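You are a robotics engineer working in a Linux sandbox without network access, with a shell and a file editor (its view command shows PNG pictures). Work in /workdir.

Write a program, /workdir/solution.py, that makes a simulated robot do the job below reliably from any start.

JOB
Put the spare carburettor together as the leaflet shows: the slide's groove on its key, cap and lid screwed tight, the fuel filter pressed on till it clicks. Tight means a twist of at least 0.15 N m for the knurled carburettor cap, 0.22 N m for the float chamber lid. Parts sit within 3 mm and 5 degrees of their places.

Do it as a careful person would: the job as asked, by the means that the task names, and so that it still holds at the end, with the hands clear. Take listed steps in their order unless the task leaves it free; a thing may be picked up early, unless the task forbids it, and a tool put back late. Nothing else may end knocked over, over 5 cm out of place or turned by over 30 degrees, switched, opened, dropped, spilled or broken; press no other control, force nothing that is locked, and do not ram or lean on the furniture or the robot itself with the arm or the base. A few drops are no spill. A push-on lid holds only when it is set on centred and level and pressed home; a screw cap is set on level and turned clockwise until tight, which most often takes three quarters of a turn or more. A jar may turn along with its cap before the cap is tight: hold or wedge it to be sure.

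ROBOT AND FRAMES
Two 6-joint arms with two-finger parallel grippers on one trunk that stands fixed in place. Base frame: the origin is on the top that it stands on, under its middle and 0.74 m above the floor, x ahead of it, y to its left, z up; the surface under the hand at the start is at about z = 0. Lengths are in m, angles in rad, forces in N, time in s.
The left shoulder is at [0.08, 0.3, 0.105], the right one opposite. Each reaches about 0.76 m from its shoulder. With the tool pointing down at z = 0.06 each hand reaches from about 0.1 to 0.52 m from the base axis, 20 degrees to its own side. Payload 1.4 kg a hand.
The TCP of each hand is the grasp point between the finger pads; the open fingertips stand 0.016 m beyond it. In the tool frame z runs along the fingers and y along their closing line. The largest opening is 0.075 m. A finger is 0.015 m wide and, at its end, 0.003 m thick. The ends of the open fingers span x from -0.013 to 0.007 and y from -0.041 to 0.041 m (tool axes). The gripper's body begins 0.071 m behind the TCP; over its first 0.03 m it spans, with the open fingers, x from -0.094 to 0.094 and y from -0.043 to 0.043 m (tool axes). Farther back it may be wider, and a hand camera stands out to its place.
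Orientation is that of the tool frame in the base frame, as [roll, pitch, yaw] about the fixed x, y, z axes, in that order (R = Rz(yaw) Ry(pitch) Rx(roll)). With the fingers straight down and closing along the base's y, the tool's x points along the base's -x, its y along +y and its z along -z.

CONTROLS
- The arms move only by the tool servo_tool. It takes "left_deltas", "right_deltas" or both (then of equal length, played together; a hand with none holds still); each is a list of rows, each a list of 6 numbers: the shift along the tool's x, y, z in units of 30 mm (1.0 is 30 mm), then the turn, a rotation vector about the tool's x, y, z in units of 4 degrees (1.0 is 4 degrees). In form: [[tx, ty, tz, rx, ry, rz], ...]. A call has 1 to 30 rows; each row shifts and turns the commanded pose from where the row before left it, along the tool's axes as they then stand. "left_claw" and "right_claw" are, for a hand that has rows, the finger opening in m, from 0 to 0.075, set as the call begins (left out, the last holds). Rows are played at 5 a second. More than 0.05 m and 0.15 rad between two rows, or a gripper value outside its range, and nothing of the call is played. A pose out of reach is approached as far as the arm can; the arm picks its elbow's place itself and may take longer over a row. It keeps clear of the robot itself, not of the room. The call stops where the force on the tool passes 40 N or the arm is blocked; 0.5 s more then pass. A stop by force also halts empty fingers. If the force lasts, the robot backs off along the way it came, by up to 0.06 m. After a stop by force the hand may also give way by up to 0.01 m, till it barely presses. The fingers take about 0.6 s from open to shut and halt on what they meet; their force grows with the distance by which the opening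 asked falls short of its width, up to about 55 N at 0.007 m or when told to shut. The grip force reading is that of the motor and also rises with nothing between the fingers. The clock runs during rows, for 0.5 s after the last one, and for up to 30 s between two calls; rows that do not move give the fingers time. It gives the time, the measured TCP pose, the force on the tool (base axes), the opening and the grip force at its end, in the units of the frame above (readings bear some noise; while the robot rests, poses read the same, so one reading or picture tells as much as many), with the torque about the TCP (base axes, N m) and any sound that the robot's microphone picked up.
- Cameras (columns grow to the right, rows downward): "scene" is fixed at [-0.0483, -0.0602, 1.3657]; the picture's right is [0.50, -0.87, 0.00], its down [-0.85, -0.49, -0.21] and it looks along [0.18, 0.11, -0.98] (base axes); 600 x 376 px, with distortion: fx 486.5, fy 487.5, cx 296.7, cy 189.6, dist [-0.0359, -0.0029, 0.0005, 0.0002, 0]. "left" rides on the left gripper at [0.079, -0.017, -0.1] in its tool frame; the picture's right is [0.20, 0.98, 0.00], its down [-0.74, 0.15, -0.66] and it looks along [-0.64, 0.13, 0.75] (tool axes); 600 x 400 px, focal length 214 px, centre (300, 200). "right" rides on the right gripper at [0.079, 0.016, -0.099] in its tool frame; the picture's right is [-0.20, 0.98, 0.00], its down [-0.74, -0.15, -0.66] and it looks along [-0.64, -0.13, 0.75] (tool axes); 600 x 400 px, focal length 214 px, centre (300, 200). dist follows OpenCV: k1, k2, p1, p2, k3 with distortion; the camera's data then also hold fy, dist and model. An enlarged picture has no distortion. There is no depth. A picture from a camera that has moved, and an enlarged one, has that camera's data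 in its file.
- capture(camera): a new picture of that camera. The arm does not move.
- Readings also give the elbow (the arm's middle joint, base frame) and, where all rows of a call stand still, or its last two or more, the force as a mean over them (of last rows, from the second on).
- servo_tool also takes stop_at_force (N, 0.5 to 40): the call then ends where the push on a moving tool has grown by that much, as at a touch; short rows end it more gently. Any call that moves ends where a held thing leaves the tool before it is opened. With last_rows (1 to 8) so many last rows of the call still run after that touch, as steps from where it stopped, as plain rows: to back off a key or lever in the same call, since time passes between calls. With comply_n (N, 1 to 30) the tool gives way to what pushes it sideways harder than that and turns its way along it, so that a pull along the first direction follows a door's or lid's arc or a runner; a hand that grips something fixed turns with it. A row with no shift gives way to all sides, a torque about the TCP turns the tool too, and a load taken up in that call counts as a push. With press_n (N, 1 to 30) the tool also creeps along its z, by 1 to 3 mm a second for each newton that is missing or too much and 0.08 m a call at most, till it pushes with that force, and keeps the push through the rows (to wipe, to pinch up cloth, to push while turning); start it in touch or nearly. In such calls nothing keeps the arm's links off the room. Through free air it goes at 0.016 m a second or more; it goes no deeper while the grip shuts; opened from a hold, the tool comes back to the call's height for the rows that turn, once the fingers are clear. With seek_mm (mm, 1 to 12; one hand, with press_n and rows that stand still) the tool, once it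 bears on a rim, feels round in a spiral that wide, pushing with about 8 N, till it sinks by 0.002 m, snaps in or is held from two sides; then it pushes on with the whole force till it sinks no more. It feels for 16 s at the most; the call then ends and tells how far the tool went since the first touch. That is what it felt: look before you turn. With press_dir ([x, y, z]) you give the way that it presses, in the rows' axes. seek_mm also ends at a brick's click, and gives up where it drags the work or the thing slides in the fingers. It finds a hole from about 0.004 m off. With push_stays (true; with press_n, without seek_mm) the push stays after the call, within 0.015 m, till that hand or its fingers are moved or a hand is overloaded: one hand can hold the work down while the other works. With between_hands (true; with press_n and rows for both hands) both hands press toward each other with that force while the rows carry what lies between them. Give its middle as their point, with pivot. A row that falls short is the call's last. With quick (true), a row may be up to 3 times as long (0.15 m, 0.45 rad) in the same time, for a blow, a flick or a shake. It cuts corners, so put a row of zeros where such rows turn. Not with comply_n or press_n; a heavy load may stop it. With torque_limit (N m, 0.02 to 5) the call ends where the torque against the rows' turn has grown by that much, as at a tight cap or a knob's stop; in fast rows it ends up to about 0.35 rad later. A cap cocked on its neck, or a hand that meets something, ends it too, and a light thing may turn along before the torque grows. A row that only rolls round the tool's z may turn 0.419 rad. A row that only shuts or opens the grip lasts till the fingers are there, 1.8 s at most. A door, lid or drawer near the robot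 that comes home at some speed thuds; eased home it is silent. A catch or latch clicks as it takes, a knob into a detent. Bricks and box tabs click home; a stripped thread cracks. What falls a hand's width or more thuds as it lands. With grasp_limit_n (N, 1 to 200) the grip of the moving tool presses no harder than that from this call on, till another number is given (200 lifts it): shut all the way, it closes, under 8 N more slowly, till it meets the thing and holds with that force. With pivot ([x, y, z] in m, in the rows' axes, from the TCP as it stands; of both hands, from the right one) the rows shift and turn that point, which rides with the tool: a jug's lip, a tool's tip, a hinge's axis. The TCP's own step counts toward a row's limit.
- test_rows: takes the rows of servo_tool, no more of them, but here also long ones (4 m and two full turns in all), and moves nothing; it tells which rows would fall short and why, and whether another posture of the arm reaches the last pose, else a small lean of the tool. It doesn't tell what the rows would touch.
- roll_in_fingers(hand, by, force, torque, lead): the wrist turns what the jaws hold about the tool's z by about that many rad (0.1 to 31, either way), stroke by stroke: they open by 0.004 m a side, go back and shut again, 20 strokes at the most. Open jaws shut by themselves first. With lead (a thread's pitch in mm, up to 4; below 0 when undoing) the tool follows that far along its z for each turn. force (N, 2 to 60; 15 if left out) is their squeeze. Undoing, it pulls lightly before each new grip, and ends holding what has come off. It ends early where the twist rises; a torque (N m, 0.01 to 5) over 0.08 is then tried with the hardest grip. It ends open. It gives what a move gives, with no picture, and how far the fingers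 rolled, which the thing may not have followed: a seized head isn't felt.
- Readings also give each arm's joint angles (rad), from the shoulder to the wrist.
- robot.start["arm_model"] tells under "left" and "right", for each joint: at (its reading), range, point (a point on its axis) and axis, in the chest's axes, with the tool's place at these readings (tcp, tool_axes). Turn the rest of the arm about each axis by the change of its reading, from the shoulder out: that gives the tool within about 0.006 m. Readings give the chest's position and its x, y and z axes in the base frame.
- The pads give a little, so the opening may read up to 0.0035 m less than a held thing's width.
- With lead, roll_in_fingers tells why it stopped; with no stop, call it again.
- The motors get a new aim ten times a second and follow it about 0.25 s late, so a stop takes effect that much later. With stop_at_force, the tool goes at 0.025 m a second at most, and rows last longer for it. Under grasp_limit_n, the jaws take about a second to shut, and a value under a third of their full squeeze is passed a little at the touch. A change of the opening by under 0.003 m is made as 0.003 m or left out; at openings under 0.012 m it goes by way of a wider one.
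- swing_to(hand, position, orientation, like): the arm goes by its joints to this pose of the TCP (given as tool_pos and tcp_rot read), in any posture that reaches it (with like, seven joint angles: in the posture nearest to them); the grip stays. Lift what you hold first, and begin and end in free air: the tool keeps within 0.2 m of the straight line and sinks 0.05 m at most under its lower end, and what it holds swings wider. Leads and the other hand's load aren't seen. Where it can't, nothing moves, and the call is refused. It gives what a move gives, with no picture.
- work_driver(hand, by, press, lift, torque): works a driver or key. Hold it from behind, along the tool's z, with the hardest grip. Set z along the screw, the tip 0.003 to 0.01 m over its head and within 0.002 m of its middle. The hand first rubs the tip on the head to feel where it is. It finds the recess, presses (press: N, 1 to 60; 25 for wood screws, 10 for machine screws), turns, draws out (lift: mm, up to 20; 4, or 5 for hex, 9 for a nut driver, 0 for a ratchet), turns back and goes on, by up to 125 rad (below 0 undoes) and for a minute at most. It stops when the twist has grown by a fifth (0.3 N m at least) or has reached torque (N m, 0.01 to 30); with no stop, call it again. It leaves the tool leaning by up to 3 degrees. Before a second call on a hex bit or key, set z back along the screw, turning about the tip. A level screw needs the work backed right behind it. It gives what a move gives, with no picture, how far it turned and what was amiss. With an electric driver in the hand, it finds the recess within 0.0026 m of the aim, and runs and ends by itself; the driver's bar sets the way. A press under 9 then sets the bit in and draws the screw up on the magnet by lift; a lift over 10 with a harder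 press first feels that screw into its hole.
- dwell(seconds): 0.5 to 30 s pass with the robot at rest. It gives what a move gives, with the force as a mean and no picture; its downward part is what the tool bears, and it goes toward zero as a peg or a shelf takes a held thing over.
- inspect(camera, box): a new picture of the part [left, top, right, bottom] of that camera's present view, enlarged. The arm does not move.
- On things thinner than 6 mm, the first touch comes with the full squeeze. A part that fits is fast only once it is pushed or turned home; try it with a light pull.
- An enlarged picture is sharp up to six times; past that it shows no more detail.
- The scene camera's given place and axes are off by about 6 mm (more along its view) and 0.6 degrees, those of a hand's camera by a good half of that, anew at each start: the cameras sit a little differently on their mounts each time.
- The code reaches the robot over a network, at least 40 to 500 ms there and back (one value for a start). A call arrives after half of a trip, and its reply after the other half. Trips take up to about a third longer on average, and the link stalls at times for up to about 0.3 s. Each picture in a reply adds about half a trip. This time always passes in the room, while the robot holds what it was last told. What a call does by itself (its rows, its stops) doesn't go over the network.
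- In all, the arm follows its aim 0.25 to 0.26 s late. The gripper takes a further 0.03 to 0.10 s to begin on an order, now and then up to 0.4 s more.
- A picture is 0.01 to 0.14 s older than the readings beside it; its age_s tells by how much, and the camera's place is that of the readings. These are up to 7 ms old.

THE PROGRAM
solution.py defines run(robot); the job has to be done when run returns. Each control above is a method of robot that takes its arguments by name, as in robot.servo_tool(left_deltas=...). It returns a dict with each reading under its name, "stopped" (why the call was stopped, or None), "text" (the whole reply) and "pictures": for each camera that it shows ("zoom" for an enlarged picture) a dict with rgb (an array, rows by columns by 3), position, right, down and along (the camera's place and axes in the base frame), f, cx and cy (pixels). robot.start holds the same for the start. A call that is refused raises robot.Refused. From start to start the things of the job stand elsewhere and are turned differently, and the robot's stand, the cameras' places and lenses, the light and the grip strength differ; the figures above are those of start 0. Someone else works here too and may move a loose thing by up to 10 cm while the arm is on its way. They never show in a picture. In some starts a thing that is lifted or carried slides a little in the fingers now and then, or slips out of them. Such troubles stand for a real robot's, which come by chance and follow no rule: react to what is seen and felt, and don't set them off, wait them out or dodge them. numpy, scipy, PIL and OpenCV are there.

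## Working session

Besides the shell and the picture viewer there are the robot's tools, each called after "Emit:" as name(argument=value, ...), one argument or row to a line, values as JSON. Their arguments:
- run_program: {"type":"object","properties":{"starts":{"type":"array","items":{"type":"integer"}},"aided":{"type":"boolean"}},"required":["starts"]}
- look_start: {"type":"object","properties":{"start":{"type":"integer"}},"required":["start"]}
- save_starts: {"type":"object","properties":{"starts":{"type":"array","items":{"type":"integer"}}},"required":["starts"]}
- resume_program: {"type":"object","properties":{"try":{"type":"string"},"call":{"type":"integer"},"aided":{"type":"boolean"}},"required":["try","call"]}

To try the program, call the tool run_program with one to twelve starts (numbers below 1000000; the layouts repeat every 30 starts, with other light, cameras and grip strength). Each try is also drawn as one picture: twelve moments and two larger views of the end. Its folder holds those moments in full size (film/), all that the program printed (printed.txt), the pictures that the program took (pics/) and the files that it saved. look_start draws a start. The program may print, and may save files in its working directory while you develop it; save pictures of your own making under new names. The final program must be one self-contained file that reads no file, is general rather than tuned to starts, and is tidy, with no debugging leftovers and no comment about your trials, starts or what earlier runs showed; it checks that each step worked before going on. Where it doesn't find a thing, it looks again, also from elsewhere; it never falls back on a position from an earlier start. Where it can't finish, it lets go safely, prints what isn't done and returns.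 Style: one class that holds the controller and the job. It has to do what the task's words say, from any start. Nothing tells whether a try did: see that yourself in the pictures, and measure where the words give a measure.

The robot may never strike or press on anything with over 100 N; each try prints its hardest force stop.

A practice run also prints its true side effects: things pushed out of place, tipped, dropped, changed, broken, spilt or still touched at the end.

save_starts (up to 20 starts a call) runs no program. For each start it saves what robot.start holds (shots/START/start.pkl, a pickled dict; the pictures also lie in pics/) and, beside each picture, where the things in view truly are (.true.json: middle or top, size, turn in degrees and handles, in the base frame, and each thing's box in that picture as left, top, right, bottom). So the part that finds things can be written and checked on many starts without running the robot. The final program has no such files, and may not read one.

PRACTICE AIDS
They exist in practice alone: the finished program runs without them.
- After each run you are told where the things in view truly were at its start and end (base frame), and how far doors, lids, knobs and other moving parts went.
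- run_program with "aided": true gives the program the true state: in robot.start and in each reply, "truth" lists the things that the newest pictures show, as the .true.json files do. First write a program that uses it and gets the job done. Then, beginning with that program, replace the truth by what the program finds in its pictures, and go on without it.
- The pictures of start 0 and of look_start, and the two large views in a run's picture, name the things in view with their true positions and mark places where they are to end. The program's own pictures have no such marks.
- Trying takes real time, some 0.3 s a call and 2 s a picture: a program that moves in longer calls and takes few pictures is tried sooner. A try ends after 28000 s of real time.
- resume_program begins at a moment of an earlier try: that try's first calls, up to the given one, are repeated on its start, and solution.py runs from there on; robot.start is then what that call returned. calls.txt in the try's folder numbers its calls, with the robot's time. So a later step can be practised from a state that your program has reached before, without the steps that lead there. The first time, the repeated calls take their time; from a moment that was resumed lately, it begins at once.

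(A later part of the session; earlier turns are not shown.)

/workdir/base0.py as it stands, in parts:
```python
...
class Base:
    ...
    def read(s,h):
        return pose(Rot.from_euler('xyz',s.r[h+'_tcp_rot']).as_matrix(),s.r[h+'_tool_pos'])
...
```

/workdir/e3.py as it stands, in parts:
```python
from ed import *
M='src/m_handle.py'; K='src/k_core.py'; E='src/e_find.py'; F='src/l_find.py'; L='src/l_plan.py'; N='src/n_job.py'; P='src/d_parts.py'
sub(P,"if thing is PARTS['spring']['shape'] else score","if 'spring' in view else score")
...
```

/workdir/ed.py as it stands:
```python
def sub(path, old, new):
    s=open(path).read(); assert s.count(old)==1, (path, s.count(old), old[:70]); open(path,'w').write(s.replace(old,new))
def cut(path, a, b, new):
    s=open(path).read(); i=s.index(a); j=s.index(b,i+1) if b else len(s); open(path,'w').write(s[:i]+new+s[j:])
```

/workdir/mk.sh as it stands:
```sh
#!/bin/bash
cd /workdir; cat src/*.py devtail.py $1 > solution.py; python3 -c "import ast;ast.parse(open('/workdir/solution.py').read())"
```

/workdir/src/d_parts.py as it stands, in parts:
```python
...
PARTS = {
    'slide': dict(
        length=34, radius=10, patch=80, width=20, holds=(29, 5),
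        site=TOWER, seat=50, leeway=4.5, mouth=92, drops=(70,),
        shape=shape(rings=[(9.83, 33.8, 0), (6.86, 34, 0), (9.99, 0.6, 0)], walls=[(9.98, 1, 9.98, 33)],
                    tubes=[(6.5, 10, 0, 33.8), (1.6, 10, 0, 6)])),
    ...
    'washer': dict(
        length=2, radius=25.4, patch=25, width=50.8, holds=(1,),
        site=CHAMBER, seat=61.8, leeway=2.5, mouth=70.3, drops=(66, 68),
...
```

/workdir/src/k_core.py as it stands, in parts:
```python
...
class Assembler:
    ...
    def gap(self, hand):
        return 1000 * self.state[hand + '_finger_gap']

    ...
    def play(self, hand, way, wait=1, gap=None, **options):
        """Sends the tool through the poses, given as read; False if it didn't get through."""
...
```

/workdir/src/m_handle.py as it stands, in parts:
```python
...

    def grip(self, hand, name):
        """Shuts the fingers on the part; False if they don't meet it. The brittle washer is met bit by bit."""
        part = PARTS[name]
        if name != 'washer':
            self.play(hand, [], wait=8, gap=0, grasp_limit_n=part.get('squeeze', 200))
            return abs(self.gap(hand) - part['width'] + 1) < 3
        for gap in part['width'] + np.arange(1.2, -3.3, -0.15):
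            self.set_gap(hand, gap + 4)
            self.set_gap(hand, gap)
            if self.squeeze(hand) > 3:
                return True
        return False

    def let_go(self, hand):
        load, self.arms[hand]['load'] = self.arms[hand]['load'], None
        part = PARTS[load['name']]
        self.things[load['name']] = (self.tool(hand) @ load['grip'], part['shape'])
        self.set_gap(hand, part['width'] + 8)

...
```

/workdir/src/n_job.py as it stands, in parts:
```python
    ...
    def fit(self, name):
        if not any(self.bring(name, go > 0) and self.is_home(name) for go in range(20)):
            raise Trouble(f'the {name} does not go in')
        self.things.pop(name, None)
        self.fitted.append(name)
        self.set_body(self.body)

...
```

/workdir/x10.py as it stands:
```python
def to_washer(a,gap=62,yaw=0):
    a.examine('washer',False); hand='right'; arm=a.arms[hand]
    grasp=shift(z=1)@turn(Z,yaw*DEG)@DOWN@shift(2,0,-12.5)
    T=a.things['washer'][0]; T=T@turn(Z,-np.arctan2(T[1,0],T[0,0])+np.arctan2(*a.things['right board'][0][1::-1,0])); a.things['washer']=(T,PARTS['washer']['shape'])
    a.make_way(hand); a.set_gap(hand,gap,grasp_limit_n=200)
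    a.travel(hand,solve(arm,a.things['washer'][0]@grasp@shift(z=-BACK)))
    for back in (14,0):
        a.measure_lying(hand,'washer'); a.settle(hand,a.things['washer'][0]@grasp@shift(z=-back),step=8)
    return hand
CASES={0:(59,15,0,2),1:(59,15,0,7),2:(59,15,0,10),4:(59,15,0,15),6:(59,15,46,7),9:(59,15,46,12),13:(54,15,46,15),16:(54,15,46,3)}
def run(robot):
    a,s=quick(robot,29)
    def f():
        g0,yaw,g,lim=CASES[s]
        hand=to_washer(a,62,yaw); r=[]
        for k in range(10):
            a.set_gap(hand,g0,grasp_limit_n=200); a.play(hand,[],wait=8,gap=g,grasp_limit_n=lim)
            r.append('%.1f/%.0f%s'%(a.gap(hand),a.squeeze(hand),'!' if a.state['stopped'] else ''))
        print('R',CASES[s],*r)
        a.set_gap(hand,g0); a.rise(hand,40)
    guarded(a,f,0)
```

Emit:
run_program(
  starts=[0,1,2,4,6,9,13,16],
  aided=true,
)

```text
start 0: the program ran to its end; ended at 80 s after 37 calls; force stops 0; side effects: cb gasket broken; picture: runs/040_start0/film.png
truly, at the start (base frame, m): spare carburettor middle [0.285, 0.077, 0.046], turned -90.0 degrees; throttle slide middle [0.207, 0.473, 0.017], turned -106.0 degrees; jet needle middle [0.385, 0.297, 0.033], turned -90.0 degrees; slide spring middle [0.391, 0.221, 0.005], turned -11.0 degrees; brass float middle [0.197, -0.235, 0.018], turned -164.0 degrees; red fibre washer middle [0.3, -0.233, 0.018], turned -90.0 degrees; float chamber lid middle [0.405, -0.192, 0.022], turned -144.0 degrees; fuel filter middle [0.461, -0.055, 0.01], turned -133.0 degrees; slide parts board middle [0.345, 0.342, 0.023], turned -90.0 degrees; float parts board middle [0.345, -0.188, 0.01], turned -90.0 degrees; carburettor leaflet middle [0.614, 0.039, 0.133], turned -95.0 degrees
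truly, at the end (base frame, m): spare carburettor middle [0.285, 0.077, 0.046], turned -90.0 degrees; jet needle middle [0.385, 0.297, 0.033], turned -90.0 degrees; slide spring middle [0.391, 0.221, 0.005], turned -11.0 degrees; brass float middle [0.197, -0.235, 0.018], turned -164.0 degrees; red fibre washer middle [0.3, -0.233, 0.018], turned -89.0 degrees; knurled carburettor cap middle [0.252, 0.4, 0.022], turned -18.0 degrees; float chamber lid middle [0.405, -0.192, 0.022], turned -144.0 degrees; fuel filter middle [0.461, -0.055, 0.01], turned -133.0 degrees; float parts board middle [0.345, -0.188, 0.01], turned -90.0 degrees; slide parts board middle [0.345, 0.342, 0.023], turned -90.0 degrees; carburettor leaflet middle [0.614, 0.039, 0.133], turned -95.0 degrees
[]

start 1: the program ran to its end; ended at 78 s after 37 calls; force stops 0; side effects: cb gasket broken; picture: runs/040_start1/film.png
truly, at the start (base frame, m): spare carburettor middle [0.235, 0.027, 0.046], turned -90.0 degrees; throttle slide middle [0.242, 0.366, 0.026], turned -124.0 degrees; slide spring middle [0.39, 0.193, 0.013], turned 37.0 degrees; brass float middle [0.14, -0.191, 0.018], turned 129.0 degrees; red fibre washer middle [0.25, -0.283, 0.018], turned -90.0 degrees; knurled carburettor cap middle [0.335, 0.174, 0.013], turned 56.0 degrees; float chamber lid middle [0.178, -0.264, 0.018], turned -86.0 degrees; fuel filter middle [0.285, -0.097, 0.01], turned 102.0 degrees; float parts board middle [0.295, -0.238, 0.01], turned -90.0 degrees; slide parts board middle [0.244, 0.347, 0.023], turned -78.0 degrees; carburettor leaflet middle [0.517, -0.027, 0.133], turned -91.0 degrees
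truly, at the end (base frame, m): spare carburettor middle [0.235, 0.027, 0.046], turned -90.0 degrees; throttle slide middle [0.242, 0.366, 0.026], turned -124.0 degrees; slide spring middle [0.39, 0.193, 0.013], turned 37.0 degrees; brass float middle [0.14, -0.191, 0.018], turned 129.0 degrees; red fibre washer middle [0.25, -0.283, 0.018], turned -90.0 degrees; knurled carburettor cap middle [0.335, 0.174, 0.013], turned 56.0 degrees; float chamber lid middle [0.178, -0.264, 0.018], turned -86.0 degrees; fuel filter middle [0.285, -0.097, 0.01], turned 102.0 degrees; float parts board middle [0.295, -0.238, 0.01], turned -90.0 degrees; slide parts board middle [0.244, 0.347, 0.023], turned -78.0 degrees; carburettor leaflet middle [0.517, -0.027, 0.133], turned -91.0 degrees
[]

start 2: the program ran to its end; ended at 82 s after 37 calls; force stops 0; side effects: none; picture: runs/040_start2/film.png
truly, at the start (base frame, m): spare carburettor middle [0.235, 0.027, 0.046], turned -90.0 degrees; throttle slide middle [0.437, 0.43, 0.017], turned -107.0 degrees; jet needle middle [0.335, 0.247, 0.033], turned -90.0 degrees; slide spring middle [0.321, 0.133, 0.013], turned 14.0 degrees; brass float middle [0.367, -0.114, 0.018], turned 117.0 degrees; red fibre washer middle [0.23, -0.292, 0.018], turned -92.0 degrees; knurled carburettor cap middle [0.447, 0.357, 0.013], turned 97.0 degrees; float chamber lid middle [0.225, -0.141, 0.021], turned 90.0 degrees; fuel filter middle [0.143, -0.247, 0.01], turned 68.0 degrees; slide parts board middle [0.295, 0.292, 0.023], turned -90.0 degrees; float parts board middle [0.277, -0.249, 0.01], turned -92.0 degrees; carburettor leaflet middle [0.537, 0.031, 0.133], turned -98.0 degrees
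truly, at the end (base frame, m): spare carburettor middle [0.235, 0.027, 0.046], turned -90.0 degrees; throttle slide middle [0.437, 0.43, 0.017], turned -107.0 degrees; jet needle middle [0.335, 0.247, 0.033], turned -90.0 degrees; slide spring middle [0.321, 0.133, 0.013], turned 14.0 degrees; brass float middle [0.367, -0.114, 0.018], turned 117.0 degrees; red fibre washer middle [0.23, -0.293, 0.018], turned -92.0 degrees; knurled carburettor cap middle [0.447, 0.357, 0.013], turned 97.0 degrees; float chamber lid middle [0.225, -0.141, 0.021], turned 90.0 degrees; fuel filter middle [0.143, -0.247, 0.01], turned 68.0 degrees; float parts board middle [0.277, -0.249, 0.01], turned -92.0 degrees; slide parts board middle [0.295, 0.292, 0.023], turned -90.0 degrees; carburettor leaflet middle [0.537, 0.031, 0.133], turned -98.0 degrees
[]

start 4: the program ran to its end; ended at 76 s after 36 calls; force stops 0; side effects: none; picture: runs/040_start4/film.png
truly, at the start (base frame, m): spare carburettor middle [0.285, 0.077, 0.046], turned -90.0 degrees; throttle slide middle [0.411, 0.209, 0.017], turned 27.0 degrees; jet needle middle [0.385, 0.297, 0.033], turned -90.0 degrees; slide spring middle [0.223, 0.287, 0.013], turned -99.0 degrees; brass float middle [0.266, -0.058, 0.018], turned -120.0 degrees; red fibre washer middle [0.273, -0.251, 0.018], turned -84.0 degrees; knurled carburettor cap middle [0.468, 0.38, 0.013], turned 13.0 degrees; float chamber lid middle [0.486, -0.221, 0.013], turned 141.0 degrees; fuel filter middle [0.305, -0.326, 0.01], turned 47.0 degrees; slide parts board middle [0.345, 0.342, 0.023], turned -90.0 degrees; float parts board middle [0.313, -0.202, 0.01], turned -84.0 degrees; carburettor leaflet middle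 [0.609, 0.089, 0.133], turned -95.0 degrees
truly, at the end (base frame, m): spare carburettor middle [0.285, 0.077, 0.046], turned -90.0 degrees; throttle slide middle [0.411, 0.209, 0.017], turned 27.0 degrees; jet needle middle [0.385, 0.297, 0.033], turned -90.0 degrees; slide spring middle [0.223, 0.287, 0.013], turned -99.0 degrees; brass float middle [0.266, -0.058, 0.018], turned -120.0 degrees; red fibre washer middle [0.273, -0.251, 0.018], turned -84.0 degrees; knurled carburettor cap middle [0.468, 0.38, 0.013], turned 13.0 degrees; float chamber lid middle [0.486, -0.221, 0.013], turned 141.0 degrees; fuel filter middle [0.305, -0.326, 0.01], turned 47.0 degrees; float parts board middle [0.313, -0.202, 0.01], turned -84.0 degrees; slide parts board middle [0.345, 0.342, 0.023], turned -90.0 degrees; carburettor leaflet middle [0.609, 0.089, 0.133], turned -95.0 degrees
[]

start 6: the program ran to its end; ended at 86 s after 37 calls; force stops 0; side effects: cb gasket broken; picture: runs/040_start6/film.png
truly, at the start (base frame, m): spare carburettor middle [0.285, 0.027, 0.046], turned -90.0 degrees; throttle slide middle [0.325, 0.398, 0.026], turned 42.0 degrees; jet needle middle [0.364, 0.303, 0.033], turned -87.0 degrees; slide spring middle [0.349, 0.341, 0.022], turned 41.0 degrees; brass float middle [0.266, -0.381, 0.018], turned 174.0 degrees; red fibre washer middle [0.3, -0.283, 0.018], turned -90.0 degrees; knurled carburettor cap middle [0.405, 0.32, 0.022], turned -109.0 degrees; float chamber lid middle [0.391, -0.229, 0.022], turned -105.0 degrees; fuel filter middle [0.22, -0.278, 0.01], turned 101.0 degrees; float parts board middle [0.345, -0.238, 0.01], turned -90.0 degrees; slide parts board middle [0.322, 0.346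, 0.023], turned -87.0 degrees; carburettor leaflet middle [0.586, -0.101, 0.133], turned -94.0 degrees
truly, at the end (base frame, m): spare carburettor middle [0.285, 0.027, 0.046], turned -90.0 degrees; throttle slide middle [0.325, 0.398, 0.026], turned 42.0 degrees; jet needle middle [0.364, 0.303, 0.033], turned -87.0 degrees; slide spring middle [0.349, 0.341, 0.022], turned 41.0 degrees; brass float middle [0.266, -0.381, 0.018], turned 174.0 degrees; red fibre washer middle [0.3, -0.283, 0.018], turned -90.0 degrees; knurled carburettor cap middle [0.405, 0.32, 0.022], turned -109.0 degrees; float chamber lid middle [0.391, -0.229, 0.022], turned -105.0 degrees; fuel filter middle [0.22, -0.278, 0.01], turned 101.0 degrees; float parts board middle [0.345, -0.238, 0.01], turned -90.0 degrees; slide parts board middle [0.322, 0.346, 0.023], turned -87.0 degrees; carburettor leaflet middle [0.586, -0.101, 0.133], turned -94.0 degrees
[]

start 9: the program ran to its end; ended at 78 s after 35 calls; force stops 0; side effects: none; picture: runs/040_start9/film.png
truly, at the start (base frame, m): spare carburettor middle [0.235, 0.077, 0.046], turned -90.0 degrees; throttle slide middle [0.334, 0.323, 0.026], turned -25.0 degrees; slide spring middle [0.305, 0.405, 0.022], turned 28.0 degrees; brass float middle [0.286, -0.071, 0.018], turned 58.0 degrees; red fibre washer middle [0.254, -0.266, 0.018], turned -83.0 degrees; knurled carburettor cap middle [0.306, 0.506, 0.019], turned -28.0 degrees; float chamber lid middle [0.343, -0.227, 0.022], turned 48.0 degrees; fuel filter middle [0.248, -0.342, 0.011], turned -90.0 degrees; float parts board middle [0.293, -0.216, 0.01], turned -83.0 degrees; slide parts board middle [0.273, 0.398, 0.023], turned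 -122.0 degrees; carburettor leaflet middle [0.535, 0.018, 0.133], turned -94.0 degrees
truly, at the end (base frame, m): spare carburettor middle [0.235, 0.077, 0.046], turned -90.0 degrees; throttle slide middle [0.334, 0.323, 0.026], turned -25.0 degrees; slide spring middle [0.305, 0.405, 0.022], turned 28.0 degrees; brass float middle [0.286, -0.071, 0.018], turned 58.0 degrees; red fibre washer middle [0.254, -0.266, 0.018], turned -81.0 degrees; knurled carburettor cap middle [0.306, 0.506, 0.019], turned -28.0 degrees; float chamber lid middle [0.343, -0.227, 0.022], turned 48.0 degrees; fuel filter middle [0.248, -0.342, 0.011], turned -92.0 degrees; float parts board middle [0.293, -0.216, 0.01], turned -83.0 degrees; slide parts board middle [0.273, 0.398, 0.023], turned -122.0 degrees; carburettor leaflet middle [0.535, 0.018, 0.133], turned -94.0 degrees
[]

start 13: the program ran to its end; ended at 68 s after 36 calls; force stops 0; side effects: none; picture: runs/040_start13/film.png
truly, at the start (base frame, m): spare carburettor middle [0.285, 0.027, 0.046], turned -90.0 degrees; throttle slide middle [0.195, 0.408, 0.017], turned 23.0 degrees; jet needle middle [0.385, 0.247, 0.033], turned -90.0 degrees; slide spring middle [0.199, 0.264, 0.013], turned 8.0 degrees; brass float middle [0.229, -0.137, 0.023], turned 49.0 degrees; red fibre washer middle [0.265, -0.29, 0.018], turned -76.0 degrees; knurled carburettor cap middle [0.485, 0.302, 0.013], turned 16.0 degrees; float chamber lid middle [0.305, -0.124, 0.02], turned -65.0 degrees; fuel filter middle [0.202, -0.229, 0.019], turned 12.0 degrees; slide parts board middle [0.345, 0.292, 0.023], turned -90.0 degrees; float parts board middle [0.298, -0.236, 0.01], turned -76.0 degrees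; carburettor leaflet middle [0.588, 0.028, 0.133], turned -91.0 degrees
truly, at the end (base frame, m): spare carburettor middle [0.285, 0.027, 0.046], turned -90.0 degrees; jet needle middle [0.385, 0.247, 0.033], turned -90.0 degrees; slide spring middle [0.199, 0.264, 0.013], turned 8.0 degrees; brass float middle [0.229, -0.137, 0.023], turned 49.0 degrees; red fibre washer middle [0.266, -0.29, 0.018], turned -76.0 degrees; knurled carburettor cap middle [0.485, 0.302, 0.013], turned 16.0 degrees; float chamber lid middle [0.305, -0.124, 0.02], turned -65.0 degrees; fuel filter middle [0.202, -0.229, 0.019], turned 12.0 degrees; float parts board middle [0.298, -0.236, 0.01], turned -76.0 degrees; slide parts board middle [0.345, 0.292, 0.023], turned -90.0 degrees; carburettor leaflet middle [0.588, 0.028, 0.133], turned -91.0 degrees
[]

start 16: the program ran to its end; ended at 72 s after 37 calls; force stops 0; side effects: none; picture: runs/040_start16/film.png
truly, at the start (base frame, m): spare carburettor middle [0.285, -0.023, 0.046], turned -90.0 degrees; throttle slide middle [0.215, 0.191, 0.017], turned 71.0 degrees; jet needle middle [0.385, 0.197, 0.033], turned -90.0 degrees; slide spring middle [0.279, 0.379, 0.013], turned -172.0 degrees; brass float middle [0.274, -0.207, 0.027], turned 170.0 degrees; red fibre washer middle [0.296, -0.326, 0.018], turned -85.0 degrees; knurled carburettor cap middle [0.389, 0.341, 0.022], turned 98.0 degrees; float chamber lid middle [0.195, -0.358, 0.013], turned 134.0 degrees; fuel filter middle [0.488, -0.163, 0.01], turned 80.0 degrees; slide parts board middle [0.345, 0.242, 0.023], turned -90.0 degrees; float parts board middle [0.337, -0.278, 0.01], turned -85.0 degrees; carburettor leaflet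 middle [0.63, -0.04, 0.133], turned -91.0 degrees
truly, at the end (base frame, m): spare carburettor middle [0.285, -0.023, 0.046], turned -90.0 degrees; throttle slide middle [0.215, 0.191, 0.017], turned 71.0 degrees; jet needle middle [0.385, 0.197, 0.033], turned -90.0 degrees; slide spring middle [0.279, 0.379, 0.013], turned -172.0 degrees; brass float middle [0.274, -0.207, 0.027], turned 170.0 degrees; red fibre washer middle [0.296, -0.326, 0.018], turned -85.0 degrees; knurled carburettor cap middle [0.389, 0.341, 0.022], turned 98.0 degrees; float chamber lid middle [0.195, -0.358, 0.013], turned 134.0 degrees; fuel filter middle [0.488, -0.163, 0.01], turned 80.0 degrees; float parts board middle [0.337, -0.278, 0.01], turned -85.0 degrees; slide parts board middle [0.345, 0.242, 0.023], turned -90.0 degrees; carburettor leaflet middle [0.63, -0.04, 0.133], turned -91.0 degrees
[]
```

```bash
cd /workdir; for s in 0 1 2 4 6 9 13 16; do echo -n "$s "; grep -E '^R |Error' runs/040_start$s/out.txt; done
```

```text
0 R (59, 15, 0, 2) 49.3/6 49.1/6 49.3/6 49.1/6 49.1/5 49.1/6 49.1/6 49.1/6 49.1/6 49.1/6
1 R (59, 15, 0, 7) 49.0/6 49.0/7 49.0/10 49.0/6 49.0/7 49.0/7 49.0/7 49.0/6 49.0/7 49.0/10
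2 R (59, 15, 0, 10) 48.8/11 48.8/10 49.0/10 49.0/9 49.0/10 49.0/10 49.0/10 49.0/10 49.0/11 49.0/10
4 R (59, 15, 0, 15) 49.3/13 49.3/12 49.3/11 49.3/11 49.3/11 49.3/11 49.3/12 49.3/11 49.3/11 49.3/11
6 R (59, 15, 46, 7) 49.5/5 49.4/7 49.3/7 49.3/8 49.3/8 49.3/7 49.2/11 49.3/7 49.4/7 49.4/8
9 R (59, 15, 46, 12) 49.0/10 49.0/9 49.0/10 49.0/10 49.0/10 49.0/10 49.0/9 49.0/10 49.0/9 49.0/11
13 R (54, 15, 46, 15) 49.0/10 48.8/12 48.8/15 48.8/12 48.8/15 48.8/15 48.8/14 48.8/15 48.8/14 48.8/14
16 R (54, 15, 46, 3) 50.1/7 50.1/6 50.1/6 50.1/6 50.1/5 50.1/6 50.1/6 50.1/6 50.1/6 50.1/6
```

```bash
cd /workdir; python3 - <<'E'
import re
s=open('x10.py').read()
s=re.sub(r'CASES=.*','CASES={0:(59,15,0,12),1:(67,0,0,12),6:(59,7,0,12),15:(59,0,0,12),19:(67,7,0,12),11:(59,20,0,12),4:(67,10,0,12)}',s)
s=s.replace('range(10)','range(20)')
open('x10.py','w').write(s)
E
./mk.sh x10.py
```

```text
(no output)
```

Emit:
run_program(
  starts=[0,1,6,15,19,11,4],
  aided=true,
)

```text
start 0: the program ran to its end; ended at 129 s after 57 calls; force stops 0; side effects: none; picture: runs/041_start0/film.png
truly, at the start (base frame, m): spare carburettor middle [0.285, 0.077, 0.046], turned -90.0 degrees; throttle slide middle [0.207, 0.473, 0.017], turned -106.0 degrees; jet needle middle [0.385, 0.297, 0.033], turned -90.0 degrees; slide spring middle [0.391, 0.221, 0.005], turned -11.0 degrees; brass float middle [0.197, -0.235, 0.018], turned -164.0 degrees; red fibre washer middle [0.3, -0.233, 0.018], turned -90.0 degrees; float chamber lid middle [0.405, -0.192, 0.022], turned -144.0 degrees; fuel filter middle [0.461, -0.055, 0.01], turned -133.0 degrees; slide parts board middle [0.345, 0.342, 0.023], turned -90.0 degrees; float parts board middle [0.345, -0.188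, 0.01], turned -90.0 degrees; carburettor leaflet middle [0.614, 0.039, 0.133], turned -95.0 degrees
truly, at the end (base frame, m): spare carburettor middle [0.285, 0.077, 0.046], turned -90.0 degrees; jet needle middle [0.385, 0.297, 0.033], turned -90.0 degrees; slide spring middle [0.391, 0.221, 0.005], turned -11.0 degrees; brass float middle [0.197, -0.235, 0.018], turned -164.0 degrees; red fibre washer middle [0.3, -0.233, 0.018], turned -90.0 degrees; knurled carburettor cap middle [0.252, 0.4, 0.022], turned -18.0 degrees; float chamber lid middle [0.405, -0.192, 0.022], turned -144.0 degrees; fuel filter middle [0.461, -0.055, 0.01], turned -133.0 degrees; float parts board middle [0.345, -0.188, 0.01], turned -90.0 degrees; slide parts board middle [0.345, 0.342, 0.023], turned -90.0 degrees; carburettor leaflet middle [0.614, 0.039, 0.133], turned -95.0 degrees
[]

start 1: the program ran to its end; ended at 132 s after 57 calls; force stops 0; side effects: none; picture: runs/041_start1/film.png
truly, at the start (base frame, m): spare carburettor middle [0.235, 0.027, 0.046], turned -90.0 degrees; throttle slide middle [0.242, 0.366, 0.026], turned -124.0 degrees; slide spring middle [0.39, 0.193, 0.013], turned 37.0 degrees; brass float middle [0.14, -0.191, 0.018], turned 129.0 degrees; red fibre washer middle [0.25, -0.283, 0.018], turned -90.0 degrees; knurled carburettor cap middle [0.335, 0.174, 0.013], turned 56.0 degrees; float chamber lid middle [0.178, -0.264, 0.018], turned -86.0 degrees; fuel filter middle [0.285, -0.097, 0.01], turned 102.0 degrees; float parts board middle [0.295, -0.238, 0.01], turned -90.0 degrees; slide parts board middle [0.244, 0.347, 0.023], turned -78.0 degrees; carburettor leaflet middle [0.517, -0.027, 0.133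], turned -91.0 degrees
truly, at the end (base frame, m): spare carburettor middle [0.235, 0.027, 0.046], turned -90.0 degrees; throttle slide middle [0.242, 0.366, 0.026], turned -124.0 degrees; slide spring middle [0.39, 0.193, 0.013], turned 37.0 degrees; brass float middle [0.14, -0.191, 0.018], turned 129.0 degrees; red fibre washer middle [0.25, -0.284, 0.018], turned -90.0 degrees; knurled carburettor cap middle [0.335, 0.174, 0.013], turned 56.0 degrees; float chamber lid middle [0.178, -0.264, 0.018], turned -86.0 degrees; fuel filter middle [0.285, -0.097, 0.01], turned 102.0 degrees; float parts board middle [0.295, -0.238, 0.01], turned -90.0 degrees; slide parts board middle [0.244, 0.347, 0.023], turned -78.0 degrees; carburettor leaflet middle [0.517, -0.027, 0.133], turned -91.0 degrees
[]

start 6: the program ran to its end; ended at 136 s after 57 calls; force stops 0; side effects: none; picture: runs/041_start6/film.png
truly, at the start (base frame, m): spare carburettor middle [0.285, 0.027, 0.046], turned -90.0 degrees; throttle slide middle [0.325, 0.398, 0.026], turned 42.0 degrees; jet needle middle [0.364, 0.303, 0.033], turned -87.0 degrees; slide spring middle [0.349, 0.341, 0.022], turned 41.0 degrees; brass float middle [0.266, -0.381, 0.018], turned 174.0 degrees; red fibre washer middle [0.3, -0.283, 0.018], turned -90.0 degrees; knurled carburettor cap middle [0.405, 0.32, 0.022], turned -109.0 degrees; float chamber lid middle [0.391, -0.229, 0.022], turned -105.0 degrees; fuel filter middle [0.22, -0.278, 0.01], turned 101.0 degrees; float parts board middle [0.345, -0.238, 0.01], turned -90.0 degrees; slide parts board middle [0.322, 0.346, 0.023], turned -87.0 degrees; carburettor leaflet middle [0.586, -0.101, 0.133], turned -94.0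 degrees
truly, at the end (base frame, m): spare carburettor middle [0.285, 0.027, 0.046], turned -90.0 degrees; throttle slide middle [0.325, 0.398, 0.026], turned 42.0 degrees; jet needle middle [0.364, 0.303, 0.033], turned -87.0 degrees; slide spring middle [0.349, 0.341, 0.022], turned 41.0 degrees; brass float middle [0.266, -0.381, 0.018], turned 174.0 degrees; red fibre washer middle [0.3, -0.283, 0.018], turned -91.0 degrees; knurled carburettor cap middle [0.405, 0.32, 0.022], turned -109.0 degrees; float chamber lid middle [0.391, -0.229, 0.022], turned -105.0 degrees; fuel filter middle [0.22, -0.278, 0.01], turned 101.0 degrees; float parts board middle [0.345, -0.238, 0.01], turned -90.0 degrees; slide parts board middle [0.322, 0.346, 0.023], turned -87.0 degrees; carburettor leaflet middle [0.586, -0.101, 0.133], turned -94.0 degrees
[]

start 15: the program ran to its end; ended at 131 s after 57 calls; force stops 0; side effects: none; picture: runs/041_start15/film.png
truly, at the start (base frame, m): spare carburettor middle [0.285, -0.073, 0.046], turned -90.0 degrees; throttle slide middle [0.307, 0.342, 0.017], turned -116.0 degrees; jet needle middle [0.385, 0.147, 0.033], turned -90.0 degrees; slide spring middle [0.443, 0.071, 0.013], turned -28.0 degrees; brass float middle [0.403, -0.243, 0.027], turned 145.0 degrees; red fibre washer middle [0.3, -0.383, 0.018], turned -90.0 degrees; knurled carburettor cap middle [0.462, 0.271, 0.013], turned -61.0 degrees; float chamber lid middle [0.484, -0.326, 0.013], turned 119.0 degrees; fuel filter middle [0.217, -0.35, 0.01], turned -167.0 degrees; float parts board middle [0.345, -0.338, 0.01], turned -90.0 degrees; slide parts board middle [0.345, 0.192, 0.023], turned -90.0 degrees; carburettor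 leaflet middle [0.602, 0.005, 0.133], turned -92.0 degrees
truly, at the end (base frame, m): spare carburettor middle [0.285, -0.073, 0.046], turned -90.0 degrees; throttle slide middle [0.307, 0.342, 0.017], turned -116.0 degrees; jet needle middle [0.385, 0.147, 0.033], turned -90.0 degrees; slide spring middle [0.443, 0.071, 0.013], turned -28.0 degrees; brass float middle [0.403, -0.243, 0.027], turned 145.0 degrees; red fibre washer middle [0.3, -0.383, 0.018], turned -90.0 degrees; knurled carburettor cap middle [0.462, 0.271, 0.013], turned -61.0 degrees; float chamber lid middle [0.484, -0.326, 0.013], turned 119.0 degrees; fuel filter middle [0.217, -0.35, 0.01], turned -167.0 degrees; float parts board middle [0.345, -0.338, 0.01], turned -90.0 degrees; slide parts board middle [0.345, 0.192, 0.023], turned -90.0 degrees
[]

start 19: the program ran to its end; ended at 138 s after 57 calls; force stops 0; side effects: none; picture: runs/041_start19/film.png
truly, at the start (base frame, m): spare carburettor middle [0.285, 0.127, 0.046], turned -90.0 degrees; jet needle middle [0.346, 0.391, 0.033], turned -81.0 degrees; slide spring middle [0.274, 0.378, 0.022], turned 98.0 degrees; brass float middle [0.266, -0.022, 0.018], turned 94.0 degrees; red fibre washer middle [0.298, -0.215, 0.018], turned -91.0 degrees; knurled carburettor cap middle [0.398, 0.491, 0.018], turned -112.0 degrees; float chamber lid middle [0.387, -0.081, 0.022], turned 139.0 degrees; fuel filter middle [0.314, -0.109, 0.019], turned 83.0 degrees; float parts board middle [0.344, -0.17, 0.01], turned -91.0 degrees; slide parts board middle [0.299, 0.428, 0.023], turned -81.0 degrees; carburettor leaflet middle [0.595, 0.21, 0.133], turned -81.0 degrees
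truly, at the end (base frame, m): spare carburettor middle [0.285, 0.127, 0.046], turned -90.0 degrees; throttle slide middle [0.177, 0.409, 0.01], turned -81.0 degrees; jet needle middle [0.346, 0.391, 0.033], turned -81.0 degrees; slide spring middle [0.274, 0.378, 0.022], turned 98.0 degrees; brass float middle [0.266, -0.022, 0.018], turned 94.0 degrees; red fibre washer middle [0.299, -0.215, 0.018], turned -91.0 degrees; knurled carburettor cap middle [0.398, 0.491, 0.018], turned -112.0 degrees; float chamber lid middle [0.387, -0.081, 0.022], turned 139.0 degrees; fuel filter middle [0.315, -0.109, 0.019], turned 24.0 degrees; float parts board middle [0.344, -0.17, 0.01], turned -91.0 degrees; slide parts board middle [0.299, 0.428, 0.023], turned -81.0 degrees; carburettor leaflet middle [0.595, 0.21, 0.133], turned -81.0 degrees
[]

start 11: the program ran to its end; ended at 130 s after 57 calls; force stops 0; side effects: none; picture: runs/041_start11/film.png
truly, at the start (base frame, m): spare carburettor middle [0.285, -0.073, 0.046], turned -90.0 degrees; throttle slide middle [0.283, 0.299, 0.026], turned -175.0 degrees; jet needle middle [0.372, 0.167, 0.033], turned -94.0 degrees; slide spring middle [0.355, 0.204, 0.022], turned 65.0 degrees; brass float middle [0.238, -0.199, 0.018], turned 16.0 degrees; red fibre washer middle [0.3, -0.383, 0.018], turned -90.0 degrees; knurled carburettor cap middle [0.493, 0.259, 0.013], turned -99.0 degrees; float chamber lid middle [0.461, -0.193, 0.013], turned 77.0 degrees; fuel filter middle [0.364, -0.463, 0.01], turned -29.0 degrees; float parts board middle [0.345, -0.338, 0.01], turned -90.0 degrees; slide parts board middle [0.335, 0.215, 0.023], turned -94.0 degrees; carburettor leaflet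 middle [0.625, -0.079, 0.133], turned -90.0 degrees
truly, at the end (base frame, m): spare carburettor middle [0.285, -0.073, 0.046], turned -90.0 degrees; throttle slide middle [0.283, 0.299, 0.026], turned -175.0 degrees; jet needle middle [0.372, 0.167, 0.033], turned -94.0 degrees; slide spring middle [0.355, 0.204, 0.022], turned 65.0 degrees; brass float middle [0.238, -0.199, 0.018], turned 16.0 degrees; red fibre washer middle [0.301, -0.384, 0.018], turned -90.0 degrees; knurled carburettor cap middle [0.493, 0.259, 0.013], turned -99.0 degrees; float chamber lid middle [0.461, -0.193, 0.013], turned 77.0 degrees; fuel filter middle [0.364, -0.463, 0.01], turned -29.0 degrees; float parts board middle [0.345, -0.338, 0.01], turned -90.0 degrees; slide parts board middle [0.335, 0.215, 0.023], turned -94.0 degrees; carburettor leaflet middle [0.625, -0.079, 0.133], turned -90.0 degrees
[]

start 4: the program ran to its end; ended at 133 s after 56 calls; force stops 0; side effects: none; picture: runs/041_start4/film.png
truly, at the start (base frame, m): spare carburettor middle [0.285, 0.077, 0.046], turned -90.0 degrees; throttle slide middle [0.411, 0.209, 0.017], turned 27.0 degrees; jet needle middle [0.385, 0.297, 0.033], turned -90.0 degrees; slide spring middle [0.223, 0.287, 0.013], turned -99.0 degrees; brass float middle [0.266, -0.058, 0.018], turned -120.0 degrees; red fibre washer middle [0.273, -0.251, 0.018], turned -84.0 degrees; knurled carburettor cap middle [0.468, 0.38, 0.013], turned 13.0 degrees; float chamber lid middle [0.486, -0.221, 0.013], turned 141.0 degrees; fuel filter middle [0.305, -0.326, 0.01], turned 47.0 degrees; slide parts board middle [0.345, 0.342, 0.023], turned -90.0 degrees; float parts board middle [0.313, -0.202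, 0.01], turned -84.0 degrees; carburettor leaflet middle [0.609, 0.089, 0.133], turned -95.0 degrees
truly, at the end (base frame, m): spare carburettor middle [0.285, 0.077, 0.046], turned -90.0 degrees; throttle slide middle [0.411, 0.209, 0.017], turned 27.0 degrees; jet needle middle [0.385, 0.297, 0.033], turned -90.0 degrees; slide spring middle [0.223, 0.287, 0.013], turned -99.0 degrees; brass float middle [0.266, -0.058, 0.018], turned -120.0 degrees; red fibre washer middle [0.274, -0.251, 0.018], turned -85.0 degrees; knurled carburettor cap middle [0.468, 0.38, 0.013], turned 13.0 degrees; float chamber lid middle [0.486, -0.221, 0.013], turned 141.0 degrees; fuel filter middle [0.305, -0.326, 0.01], turned 47.0 degrees; float parts board middle [0.313, -0.202, 0.01], turned -84.0 degrees; slide parts board middle [0.345, 0.342, 0.023], turned -90.0 degrees; carburettor leaflet middle [0.609, 0.089, 0.133], turned -95.0 degrees
[]
```

```bash
cd /workdir; for s in 0 1 6 15 19 11 4; do echo -n "$s "; grep -E '^R |Error' runs/041_start$s/out.txt; done
```

```text
0 R (59, 15, 0, 12) 49.0/12 49.0/11 49.0/14 49.0/12 49.0/11 49.0/11 49.0/11 49.1/10 49.0/11 49.0/11 49.1/10 49.1/10 49.0/11 49.0/11 49.0/14 49.0/12 49.1/11 49.1/11 49.1/11 49.1/10
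1 R (67, 0, 0, 12) 50.7/7 50.3/14 50.3/15 50.3/15 50.3/14 50.3/15 50.3/15 50.7/8 50.3/11 50.3/14 50.3/15 50.3/14 50.7/7 50.3/9 50.3/14 50.3/15 50.3/15 50.3/14 50.7/8 50.3/10
6 R (59, 7, 0, 12) 49.6/14 49.8/8 49.6/14 49.6/13 49.5/14 49.5/14 49.6/12 49.5/14 49.5/13 49.5/15 49.5/14 49.5/14 49.5/14 49.5/14 49.5/14 49.5/14 49.5/14 49.5/14 49.5/12 49.5/14
15 R (59, 0, 0, 12) 50.1/14 50.1/14 50.1/14 50.1/14 50.1/14 50.1/13 50.1/14 50.1/13 50.1/14 50.6/8 50.1/14 50.1/14 50.1/14 50.1/14 50.1/14 50.1/13 50.1/14 50.1/14 50.1/14 50.1/14
19 R (67, 7, 0, 12) 49.5/13 49.5/13 49.5/14 49.5/14 49.5/13 49.5/14 49.5/14 49.5/14 49.5/14 49.5/14 49.5/13 49.5/14 49.5/13 49.5/13 49.5/13 49.5/13 49.5/14 49.5/13 49.5/14 49.5/13
11 R (59, 20, 0, 12) 50.0/14 50.0/14 50.0/14 50.0/14 50.0/14 50.0/7 50.0/13 50.0/15 50.0/14 50.0/7 50.0/13 50.0/14 50.0/14 50.0/14 50.0/14 50.0/7 50.0/13 50.0/14 50.0/7 50.0/13
4 R (67, 10, 0, 12) 49.0/14 49.0/15 49.0/14 49.0/15 49.0/14 49.0/14 49.0/14 49.0/16 49.0/15 49.0/14 49.0/14 49.0/14 49.0/15 49.0/14 49.0/14 49.0/14 49.0/15 49.0/15 49.0/14 49.0/15
```

```bash
cd /workdir; cp -r src old/src_ctx8
python3 - <<'E'
from ed import *
cut('src/m_handle.py','    def grip(self','    def let_go','''    def grip(self, hand, name):
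        """Shuts the fingers on the part, no harder than it bears; False if they don't meet it."""
        part = PARTS[name]
        self.play(hand, [], wait=8, gap=0, grasp_limit_n=part.get('squeeze', 200))
        return abs(self.gap(hand) - part['width'] + 1) < 3

''')
sub('src/d_parts.py',"width=50.8, holds=(1,),","width=50.8, holds=(1,), squeeze=12,")
E
cat ed.py; cat lg.sh; W=170 ./lg.sh 32 32 spring 400 | grep -v steer | tail -70
```

```text
def sub(path, old, new):
    s=open(path).read(); assert s.count(old)==1, (path, s.count(old), old[:70]); open(path,'w').write(s.replace(old,new))
def cut(path, a, b, new):
    s=open(path).read(); i=s.index(a); j=s.index(b,i+1) if b else len(s); open(path,'w').write(s[:i]+new+s[j:])
#!/bin/bash
# lg.sh RUN START PART [head]
awk -v p="======= $3" '/^=======/{on=($0==p)} on' /workdir/runs/$(printf %03d $1)_start$2/out.txt | grep -v -E " (settle|scores|wide|survey|steer)" | cut -c1-${W:-190} | head -${4:-60}
  570 #302 held spring 0.69 [-0.07 -0.55  0.6 ] [ 0.61 -0.17 -2.28] 9.90 49.70
  570 #302 inserted 13.96 78 False False
  572 #304 body 0.61 [-1.18  1.7  -1.06  0.04  0.19  0.27]
  572 #305 held spring 0.74 [0.15 0.52 0.64] [-0.09 -0.11  0.52] 10.10 50.00
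  576 #307 body 0.59 [-1.35  1.75 -1.35  0.04  0.21  0.15]
  576 #308 held spring 0.72 [0.07 1.38 1.25] [-0.06 -0.    0.74] 9.90 50.00
  585 #314 blocked 12.31 [-1.2   4.09 -2.11] [-0.58  2.5   0.  ] [-6.23 -5.63 -5.19 -3.74 -3.1  -2.11]
  585 #315 held spring 0.64 [-0.01  0.42  0.06] [0.03 0.1  0.06] 10.10 50.00
  585 #315 inserted 10.15 78 False False
   ! servo_tool None ['left hand out of reach, approached as far as the arm can: row 3 (row 3: joint 4 at its end (1 is at the shoulder); short by 0.005 m and 0.0 rad)']
  588 #317 body 0.48 [-2.55  2.   -2.39  0.06  0.21 -0.1 ]
  588 #318 held spring 0.77 [-0.11  0.18 -0.04] [ 0.02  0.16 -0.02] 10.20 49.90
   ! servo_tool None ['left hand out of reach, approached as far as the arm can: row 1 (row 1: joint 4 at its end (1 is at the shoulder); short by 0.003 m and 0.017 rad)'
  590 #320 body 0.54 [ 0.65 -0.21 -1.48  0.03  0.23  0.2 ]
  590 #321 held spring 0.80 [ 0.37 -0.32 -0.36] [ 0.08 -0.11 -0.43] 10.20 50.20
  599 #327 blocked 12.31 [-0.71  1.65 -2.81] [0.37 2.5  0.  ] [-6.83 -5.87 -6.45 -5.21 -3.95 -2.81]
  599 #328 held spring 0.69 [0.43 0.4  0.01] [ 0.06 -0.07 -0.08] 10.20 50.10
  599 #328 inserted 9.58 78 False False
   ! servo_tool None ['left hand out of reach, approached as far as the arm can: row 3 (row 3: joint 4 at its end (1 is at the shoulder); short by 0.006 m and 0.0 rad)']
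  602 #330 body 0.54 [-0.07 -0.86 -1.75  0.05  0.22 -0.02]
  602 #331 held spring 0.79 [-0.02 -1.29 -1.23] [ 0.11  0.   -0.89] 10.20 49.90
   ! servo_tool None ['left hand out of reach, approached as far as the arm can: row 1 (row 1: joint 4 at its end (1 is at the shoulder); short by 0.003 m and 0.017 rad)'
  604 #333 body 0.54 [-0.06 -0.8  -1.66  0.05  0.21 -0.02]
  604 #334 held spring 0.80 [-0.01 -0.11 -0.34] [ 0.02 -0.01 -0.14] 10.20 49.90
  612 #339 blocked 13.85 [-0.4   2.72 -3.41] [-2.5  2.5  0. ] [-7.52 -6.27 -5.92 -4.63 -3.41]
  612 #340 held spring 0.79 [-0.39  1.49  0.55] [-0.01  0.25  0.42] 10.20 50.10
  612 #340 inserted 10.03 78 False False
   ! servo_tool None ['left hand out of reach, approached as far as the arm can: row 3 (row 3: joint 4 at its end (1 is at the shoulder); short by 0.007 m and 0.0 rad)']
  614 #342 body 0.43 [ 0.71  0.33 -2.57  0.03  0.19 -0.11]
  614 #343 held spring 0.78 [0.07 0.54 0.31] [-0.04  0.01  0.29] 10.20 49.70
   ! servo_tool None ['left hand out of reach, approached as far as the arm can: row 1 (row 1: joint 4 at its end (1 is at the shoulder); short by 0.003 m and 0.0 rad)']
  617 #345 body 0.46 [-0.18 -0.17 -1.95  0.04  0.22 -0.17]
  617 #346 held spring 0.76 [ 0.26 -0.37  0.08] [-0.01  0.06 -0.06] 10.20 50.50
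   ! servo_tool None ['left hand out of reach, approached as far as the arm can: row 1 (row 1: joint 4 at its end (1 is at the shoulder); short by 0.003 m and 0.017 rad)'
   ! servo_tool None ['left hand out of reach, approached as far as the arm can: row 1 (row 1: joint 4 at its end (1 is at the shoulder); short by 0.007 m and 0.035 rad)'
   ! servo_tool None ['left hand out of reach, approached as far as the arm can: row 1 (row 1: joint 4 at its end (1 is at the shoulder); short by 0.006 m and 0.035 rad)'
   ! servo_tool None ['left hand out of reach, approached as far as the arm can: row 1 (row 1: joint 4 at its end (1 is at the shoulder); short by 0.004 m and 0.017 rad)'
   ! servo_tool None ['left hand out of reach, approached as far as the arm can: row 1 (row 1: joint 4 at its end (1 is at the shoulder); short by 0.003 m and 0.017 rad)'
  625 #352 blocked 12.31 [-0.55  1.1  -1.56] [2.3 2.5 0. ] [-7.24 -5.79 -4.14 -4.11 -2.72 -1.56]
  625 #353 held spring 0.74 [-0.25 -1.07 -0.54] [ 0.01 -0.17 -0.35] 10.20 49.60
  625 #353 inserted 11.09 78 False False
   ! servo_tool None ['left hand out of reach, approached as far as the arm can: row 1 (row 1: joint 4 at its end (1 is at the shoulder); short by 0.005 m and 0.0 rad)']
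  626 #355 body 0.55 [-0.84 -0.67 -1.06  0.03  0.2  -0.14]
  626 #356 held spring 0.78 [ 0.01  0.06 -0.05] [ 0.02  0.   -0.04] 10.20 49.90
   ! servo_tool None ['left hand out of reach, approached as far as the arm can: row 1 (row 1: joint 4 at its end (1 is at the shoulder); short by 0.004 m and 0.017 rad)'
  629 #358 body 0.56 [-0.84 -0.67 -1.12  0.03  0.21 -0.12]
  629 #359 held spring 0.78 [0.05 0.44 0.24] [-0.02  0.02  0.21] 10.20 49.90
   ! servo_tool None ['left hand out of reach, approached as far as the arm can: row 1 (row 1: joint 4 at its end (1 is at the shoulder); short by 0.005 m and 0.017 rad)'
   ! servo_tool None ['left hand out of reach, approached as far as the arm can: row 1 (row 1: joint 4 at its end (1 is at the shoulder); short by 0.008 m and 0.035 rad)'
   ! servo_tool None ['left hand out of reach, approached as far as the arm can: row 1 (row 1: joint 4 at its end (1 is at the shoulder); short by 0.009 m and 0.035 rad)'
   ! servo_tool None ['left hand out of reach, approached as far as the arm can: row 1 (row 1: joint 4 at its end (1 is at the shoulder); short by 0.007 m and 0.035 rad)'
  634 #363 blocked 15.38 [-1.15  3.41 -5.31] [-1.65  2.5   0.  ] [-9.26 -8.38 -6.85 -5.31]
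  634 #364 held spring 0.74 [ 0.03 -0.96 -0.42] [ 0.05 -0.08 -0.46] 10.20 50.20
  634 #364 inserted 10.52 78 False False
   ! servo_tool None ['left hand out of reach, approached as far as the arm can: row 2 (row 2: joint 4 at its end (1 is at the shoulder); short by 0.006 m and 0.0 rad)']
  636 #366 body 0.50 [-1.5   0.21 -0.88  0.04  0.2  -0.26]
  636 #367 held spring 0.74 [-0.08  0.52  0.18] [-0.01  0.07  0.18] 10.20 49.50
   ! servo_tool None ['left hand out of reach, approached as far as the arm can: row 1 (row 1: joint 4 at its end (1 is at the shoulder); short by 0.004 m and 0.017 rad)'
  639 #369 body 0.53 [-1.41  0.19 -1.06  0.04  0.19 -0.26]
  639 #370 held spring 0.74 [-0.06  0.26  0.18] [-0.03  0.05  0.18] 10.20 50.30
   ! servo_tool None ['left hand out of reach, approached as far as the arm can: row 1 (row 1: joint 4 at its end (1 is at the shoulder); short by 0.005 m and 0.017 rad)'
   ! servo_tool None ['left hand out of reach, approached as far as the arm can: row 1 (row 1: joint 4 at its end (1 is at the shoulder); short by 0.009 m and 0.035 rad)'
   ! servo_tool None ['left hand out of reach, approached as far as the arm can: row 1 (row 1: joint 4 at its end (1 is at the shoulder); short by 0.007 m and 0.035 rad)'
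   ! servo_tool None ['left hand out of reach, approached as far as the arm can: row 1 (row 1: joint 4 at its end (1 is at the shoulder); short by 0.006 m and 0.035 rad)'
  644 #374 blocked 15.38 [-1.95  0.33 -4.94] [-2.5   0.33  0.  ] [-9.36 -7.94 -6.47 -4.94]
  644 #375 held spring 0.72 [0.18 0.11 0.05] [-0.01 -0.09  0.05] 10.20 50.00
  644 #375 inserted 10.39 78 False False
   ! servo_tool None ['left hand out of reach, approached as far as the arm can: row 2 (row 2: joint 4 at its end (1 is at the shoulder); short by 0.006 m and 0.0 rad)']
TROUBLE there is nowhere to lay the spring down
The left hand stays where it is: there is nowhere to lay the spring down
```

```bash
cd /workdir; W=170 ./lg.sh 32 46 filter 400 | grep -v 'steer\|settle' | head -90
```

```text
======= filter
 1857 #1060 spot 0.68 filter [ 486.13 -181.93    9.3 ] 90.61
 1857 #1060 plan filter right [180.  65.] 1 -0.96 -0.15 None
 1868 #1064 lying filter 0.74 [-0.46 -0.07 -2.11 -0.17 -0.54 -0.  ]
 1873 #1068 lying filter 0.70 [-0.23 -0.03  0.17  0.05 -0.02  0.  ]
 1879 #1072 grip 18.60 50.20
 1882 #1074 held filter 0.71 [-0.06  0.02 -0.13] [-0.19 -0.04 -0.11] 18.60 50.20
 1882 #1074 seat ease -0.17 78
 1890 #1077 body 0.62 [-1.09 -0.51  0.89 -0.04 -0.   -0.04]
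 1890 #1078 held filter 0.77 [0.01 0.05 0.02] [ 0.02 -0.01  0.02] 18.60 50.30
 1894 #1082 body 0.62 [-0.86 -0.44  0.38 -0.03  0.01 -0.4 ]
 1894 #1083 held filter 0.76 [-0.    0.   -0.01] [-0.    0.01  0.01] 18.60 50.30
 1905 #1092 sunk [0.4  0.59 0.34 1.16 0.62 1.03 1.95]
   press 2 off [-0.54  0.12 87.77 -0.09  0.27 -0.16] F [-0.4, 1.28, 2.12] dq [  1.   8.  -3.   1. -22.  -6.] tau [-0.21  0.28  0.39  0.01 -0.27 -0.08]
   press 4 off [-0.19  0.21 86.6  -0.06  0.56 -0.03] F [-1.29, 0.55, 3.12] dq [ -1.   9.  -1.  -0. -44.  -9.] tau [-0.42  0.77  0.39 -0.11 -0.59  0.07]
   press 6 off [-0.16  0.41 84.24 -0.02  0.9   0.04] F [2.55, -0.07, 5.15] dq [ -3.  11.  -0.  -2. -65. -12.] tau [ 0.28  1.25  1.52  0.11 -0.9  -0.12]
   press 8 off [-0.88  0.27 82.45  0.23  0.87  0.08] F [-2.28, 0.6, 8.25] dq [ -0.   9.   8. -20. -91.  -4.] tau [-0.45  2.15  1.24 -0.34 -1.39  0.05]
   press 10 off [-0.71  0.38 81.22  0.3   0.63 -0.  ] F [0.65, -0.23, 10.64] dq [   0.   11.    8.  -24. -122.   -5.] tau [-0.1   2.37  1.65 -0.3  -1.58 -0.04]
   press 12 off [-0.4   0.65 80.13  0.18  0.47 -0.09] F [-0.93, 0.64, 12.84] dq [  -0.   15.    4.  -21. -151.   -8.] tau [-0.37  3.45  2.21 -0.45 -2.23  0.02]
   press 14 off [ 0.1   0.99 79.44  0.33  0.46 -0.01] F [1.55, -0.48, 14.68] dq [  -2.   17.    7.  -29. -178.   -9.] tau [ 0.2   3.6   2.75 -0.34 -2.42 -0.1 ]
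   press 16 off [-0.3   0.79 77.12  0.12  0.54 -0.13] F [2.05, 0.21, 14.43] dq [  -1.   19.    2.  -20. -204.  -12.] tau [ 0.32  3.52  3.18 -0.13 -2.58 -0.19]
   HEARD #1101 ['heard: snap']
   press 18 off [-0.2   1.03 74.82  0.27  0.75  0.02] F [1.26, 0.55, 18.79] dq [  -2.   20.    7.  -31. -226.  -10.] tau [ 0.12  4.9   3.88 -0.33 -3.16 -0.1 ]
hand, tool_at_height)
                                   ~~~~~~~~~~^^^^^^^^^^^^^^^^^^^^^^
  File "solution.py", line 1599, in press
    self.play(hand, pushing(np.linspace(force * steady, 0, 8))[0], wait=3)
    ~~~~~~~~~^^^^^^^^^^^^^^^^^^^^^^^^^^^^^^^^^^^^^^^^^^^^^^^^^^^^^^^^^^^^^
  File "solution.py", line 918, in play
    self.state = self.robot.servo_tool(**{hand + '_deltas': rows[first:first + 30]}, **options)
                 ~~~~~~~~~~~~~~~~~~~~~^^^^^^^^^^^^^^^^^^^^^^^^^^^^^^^^^^^^^^^^^^^^^^^^^^^^^^^^^
  File "solution.py", line 1823, in g
    if CALLS[0]>BUDGET[0]: raise RuntimeError('call budget')
                           ^^^^^^^^^^^^^^^^^^^^^^^^^^^^^^^^^
RuntimeError: call budget
```

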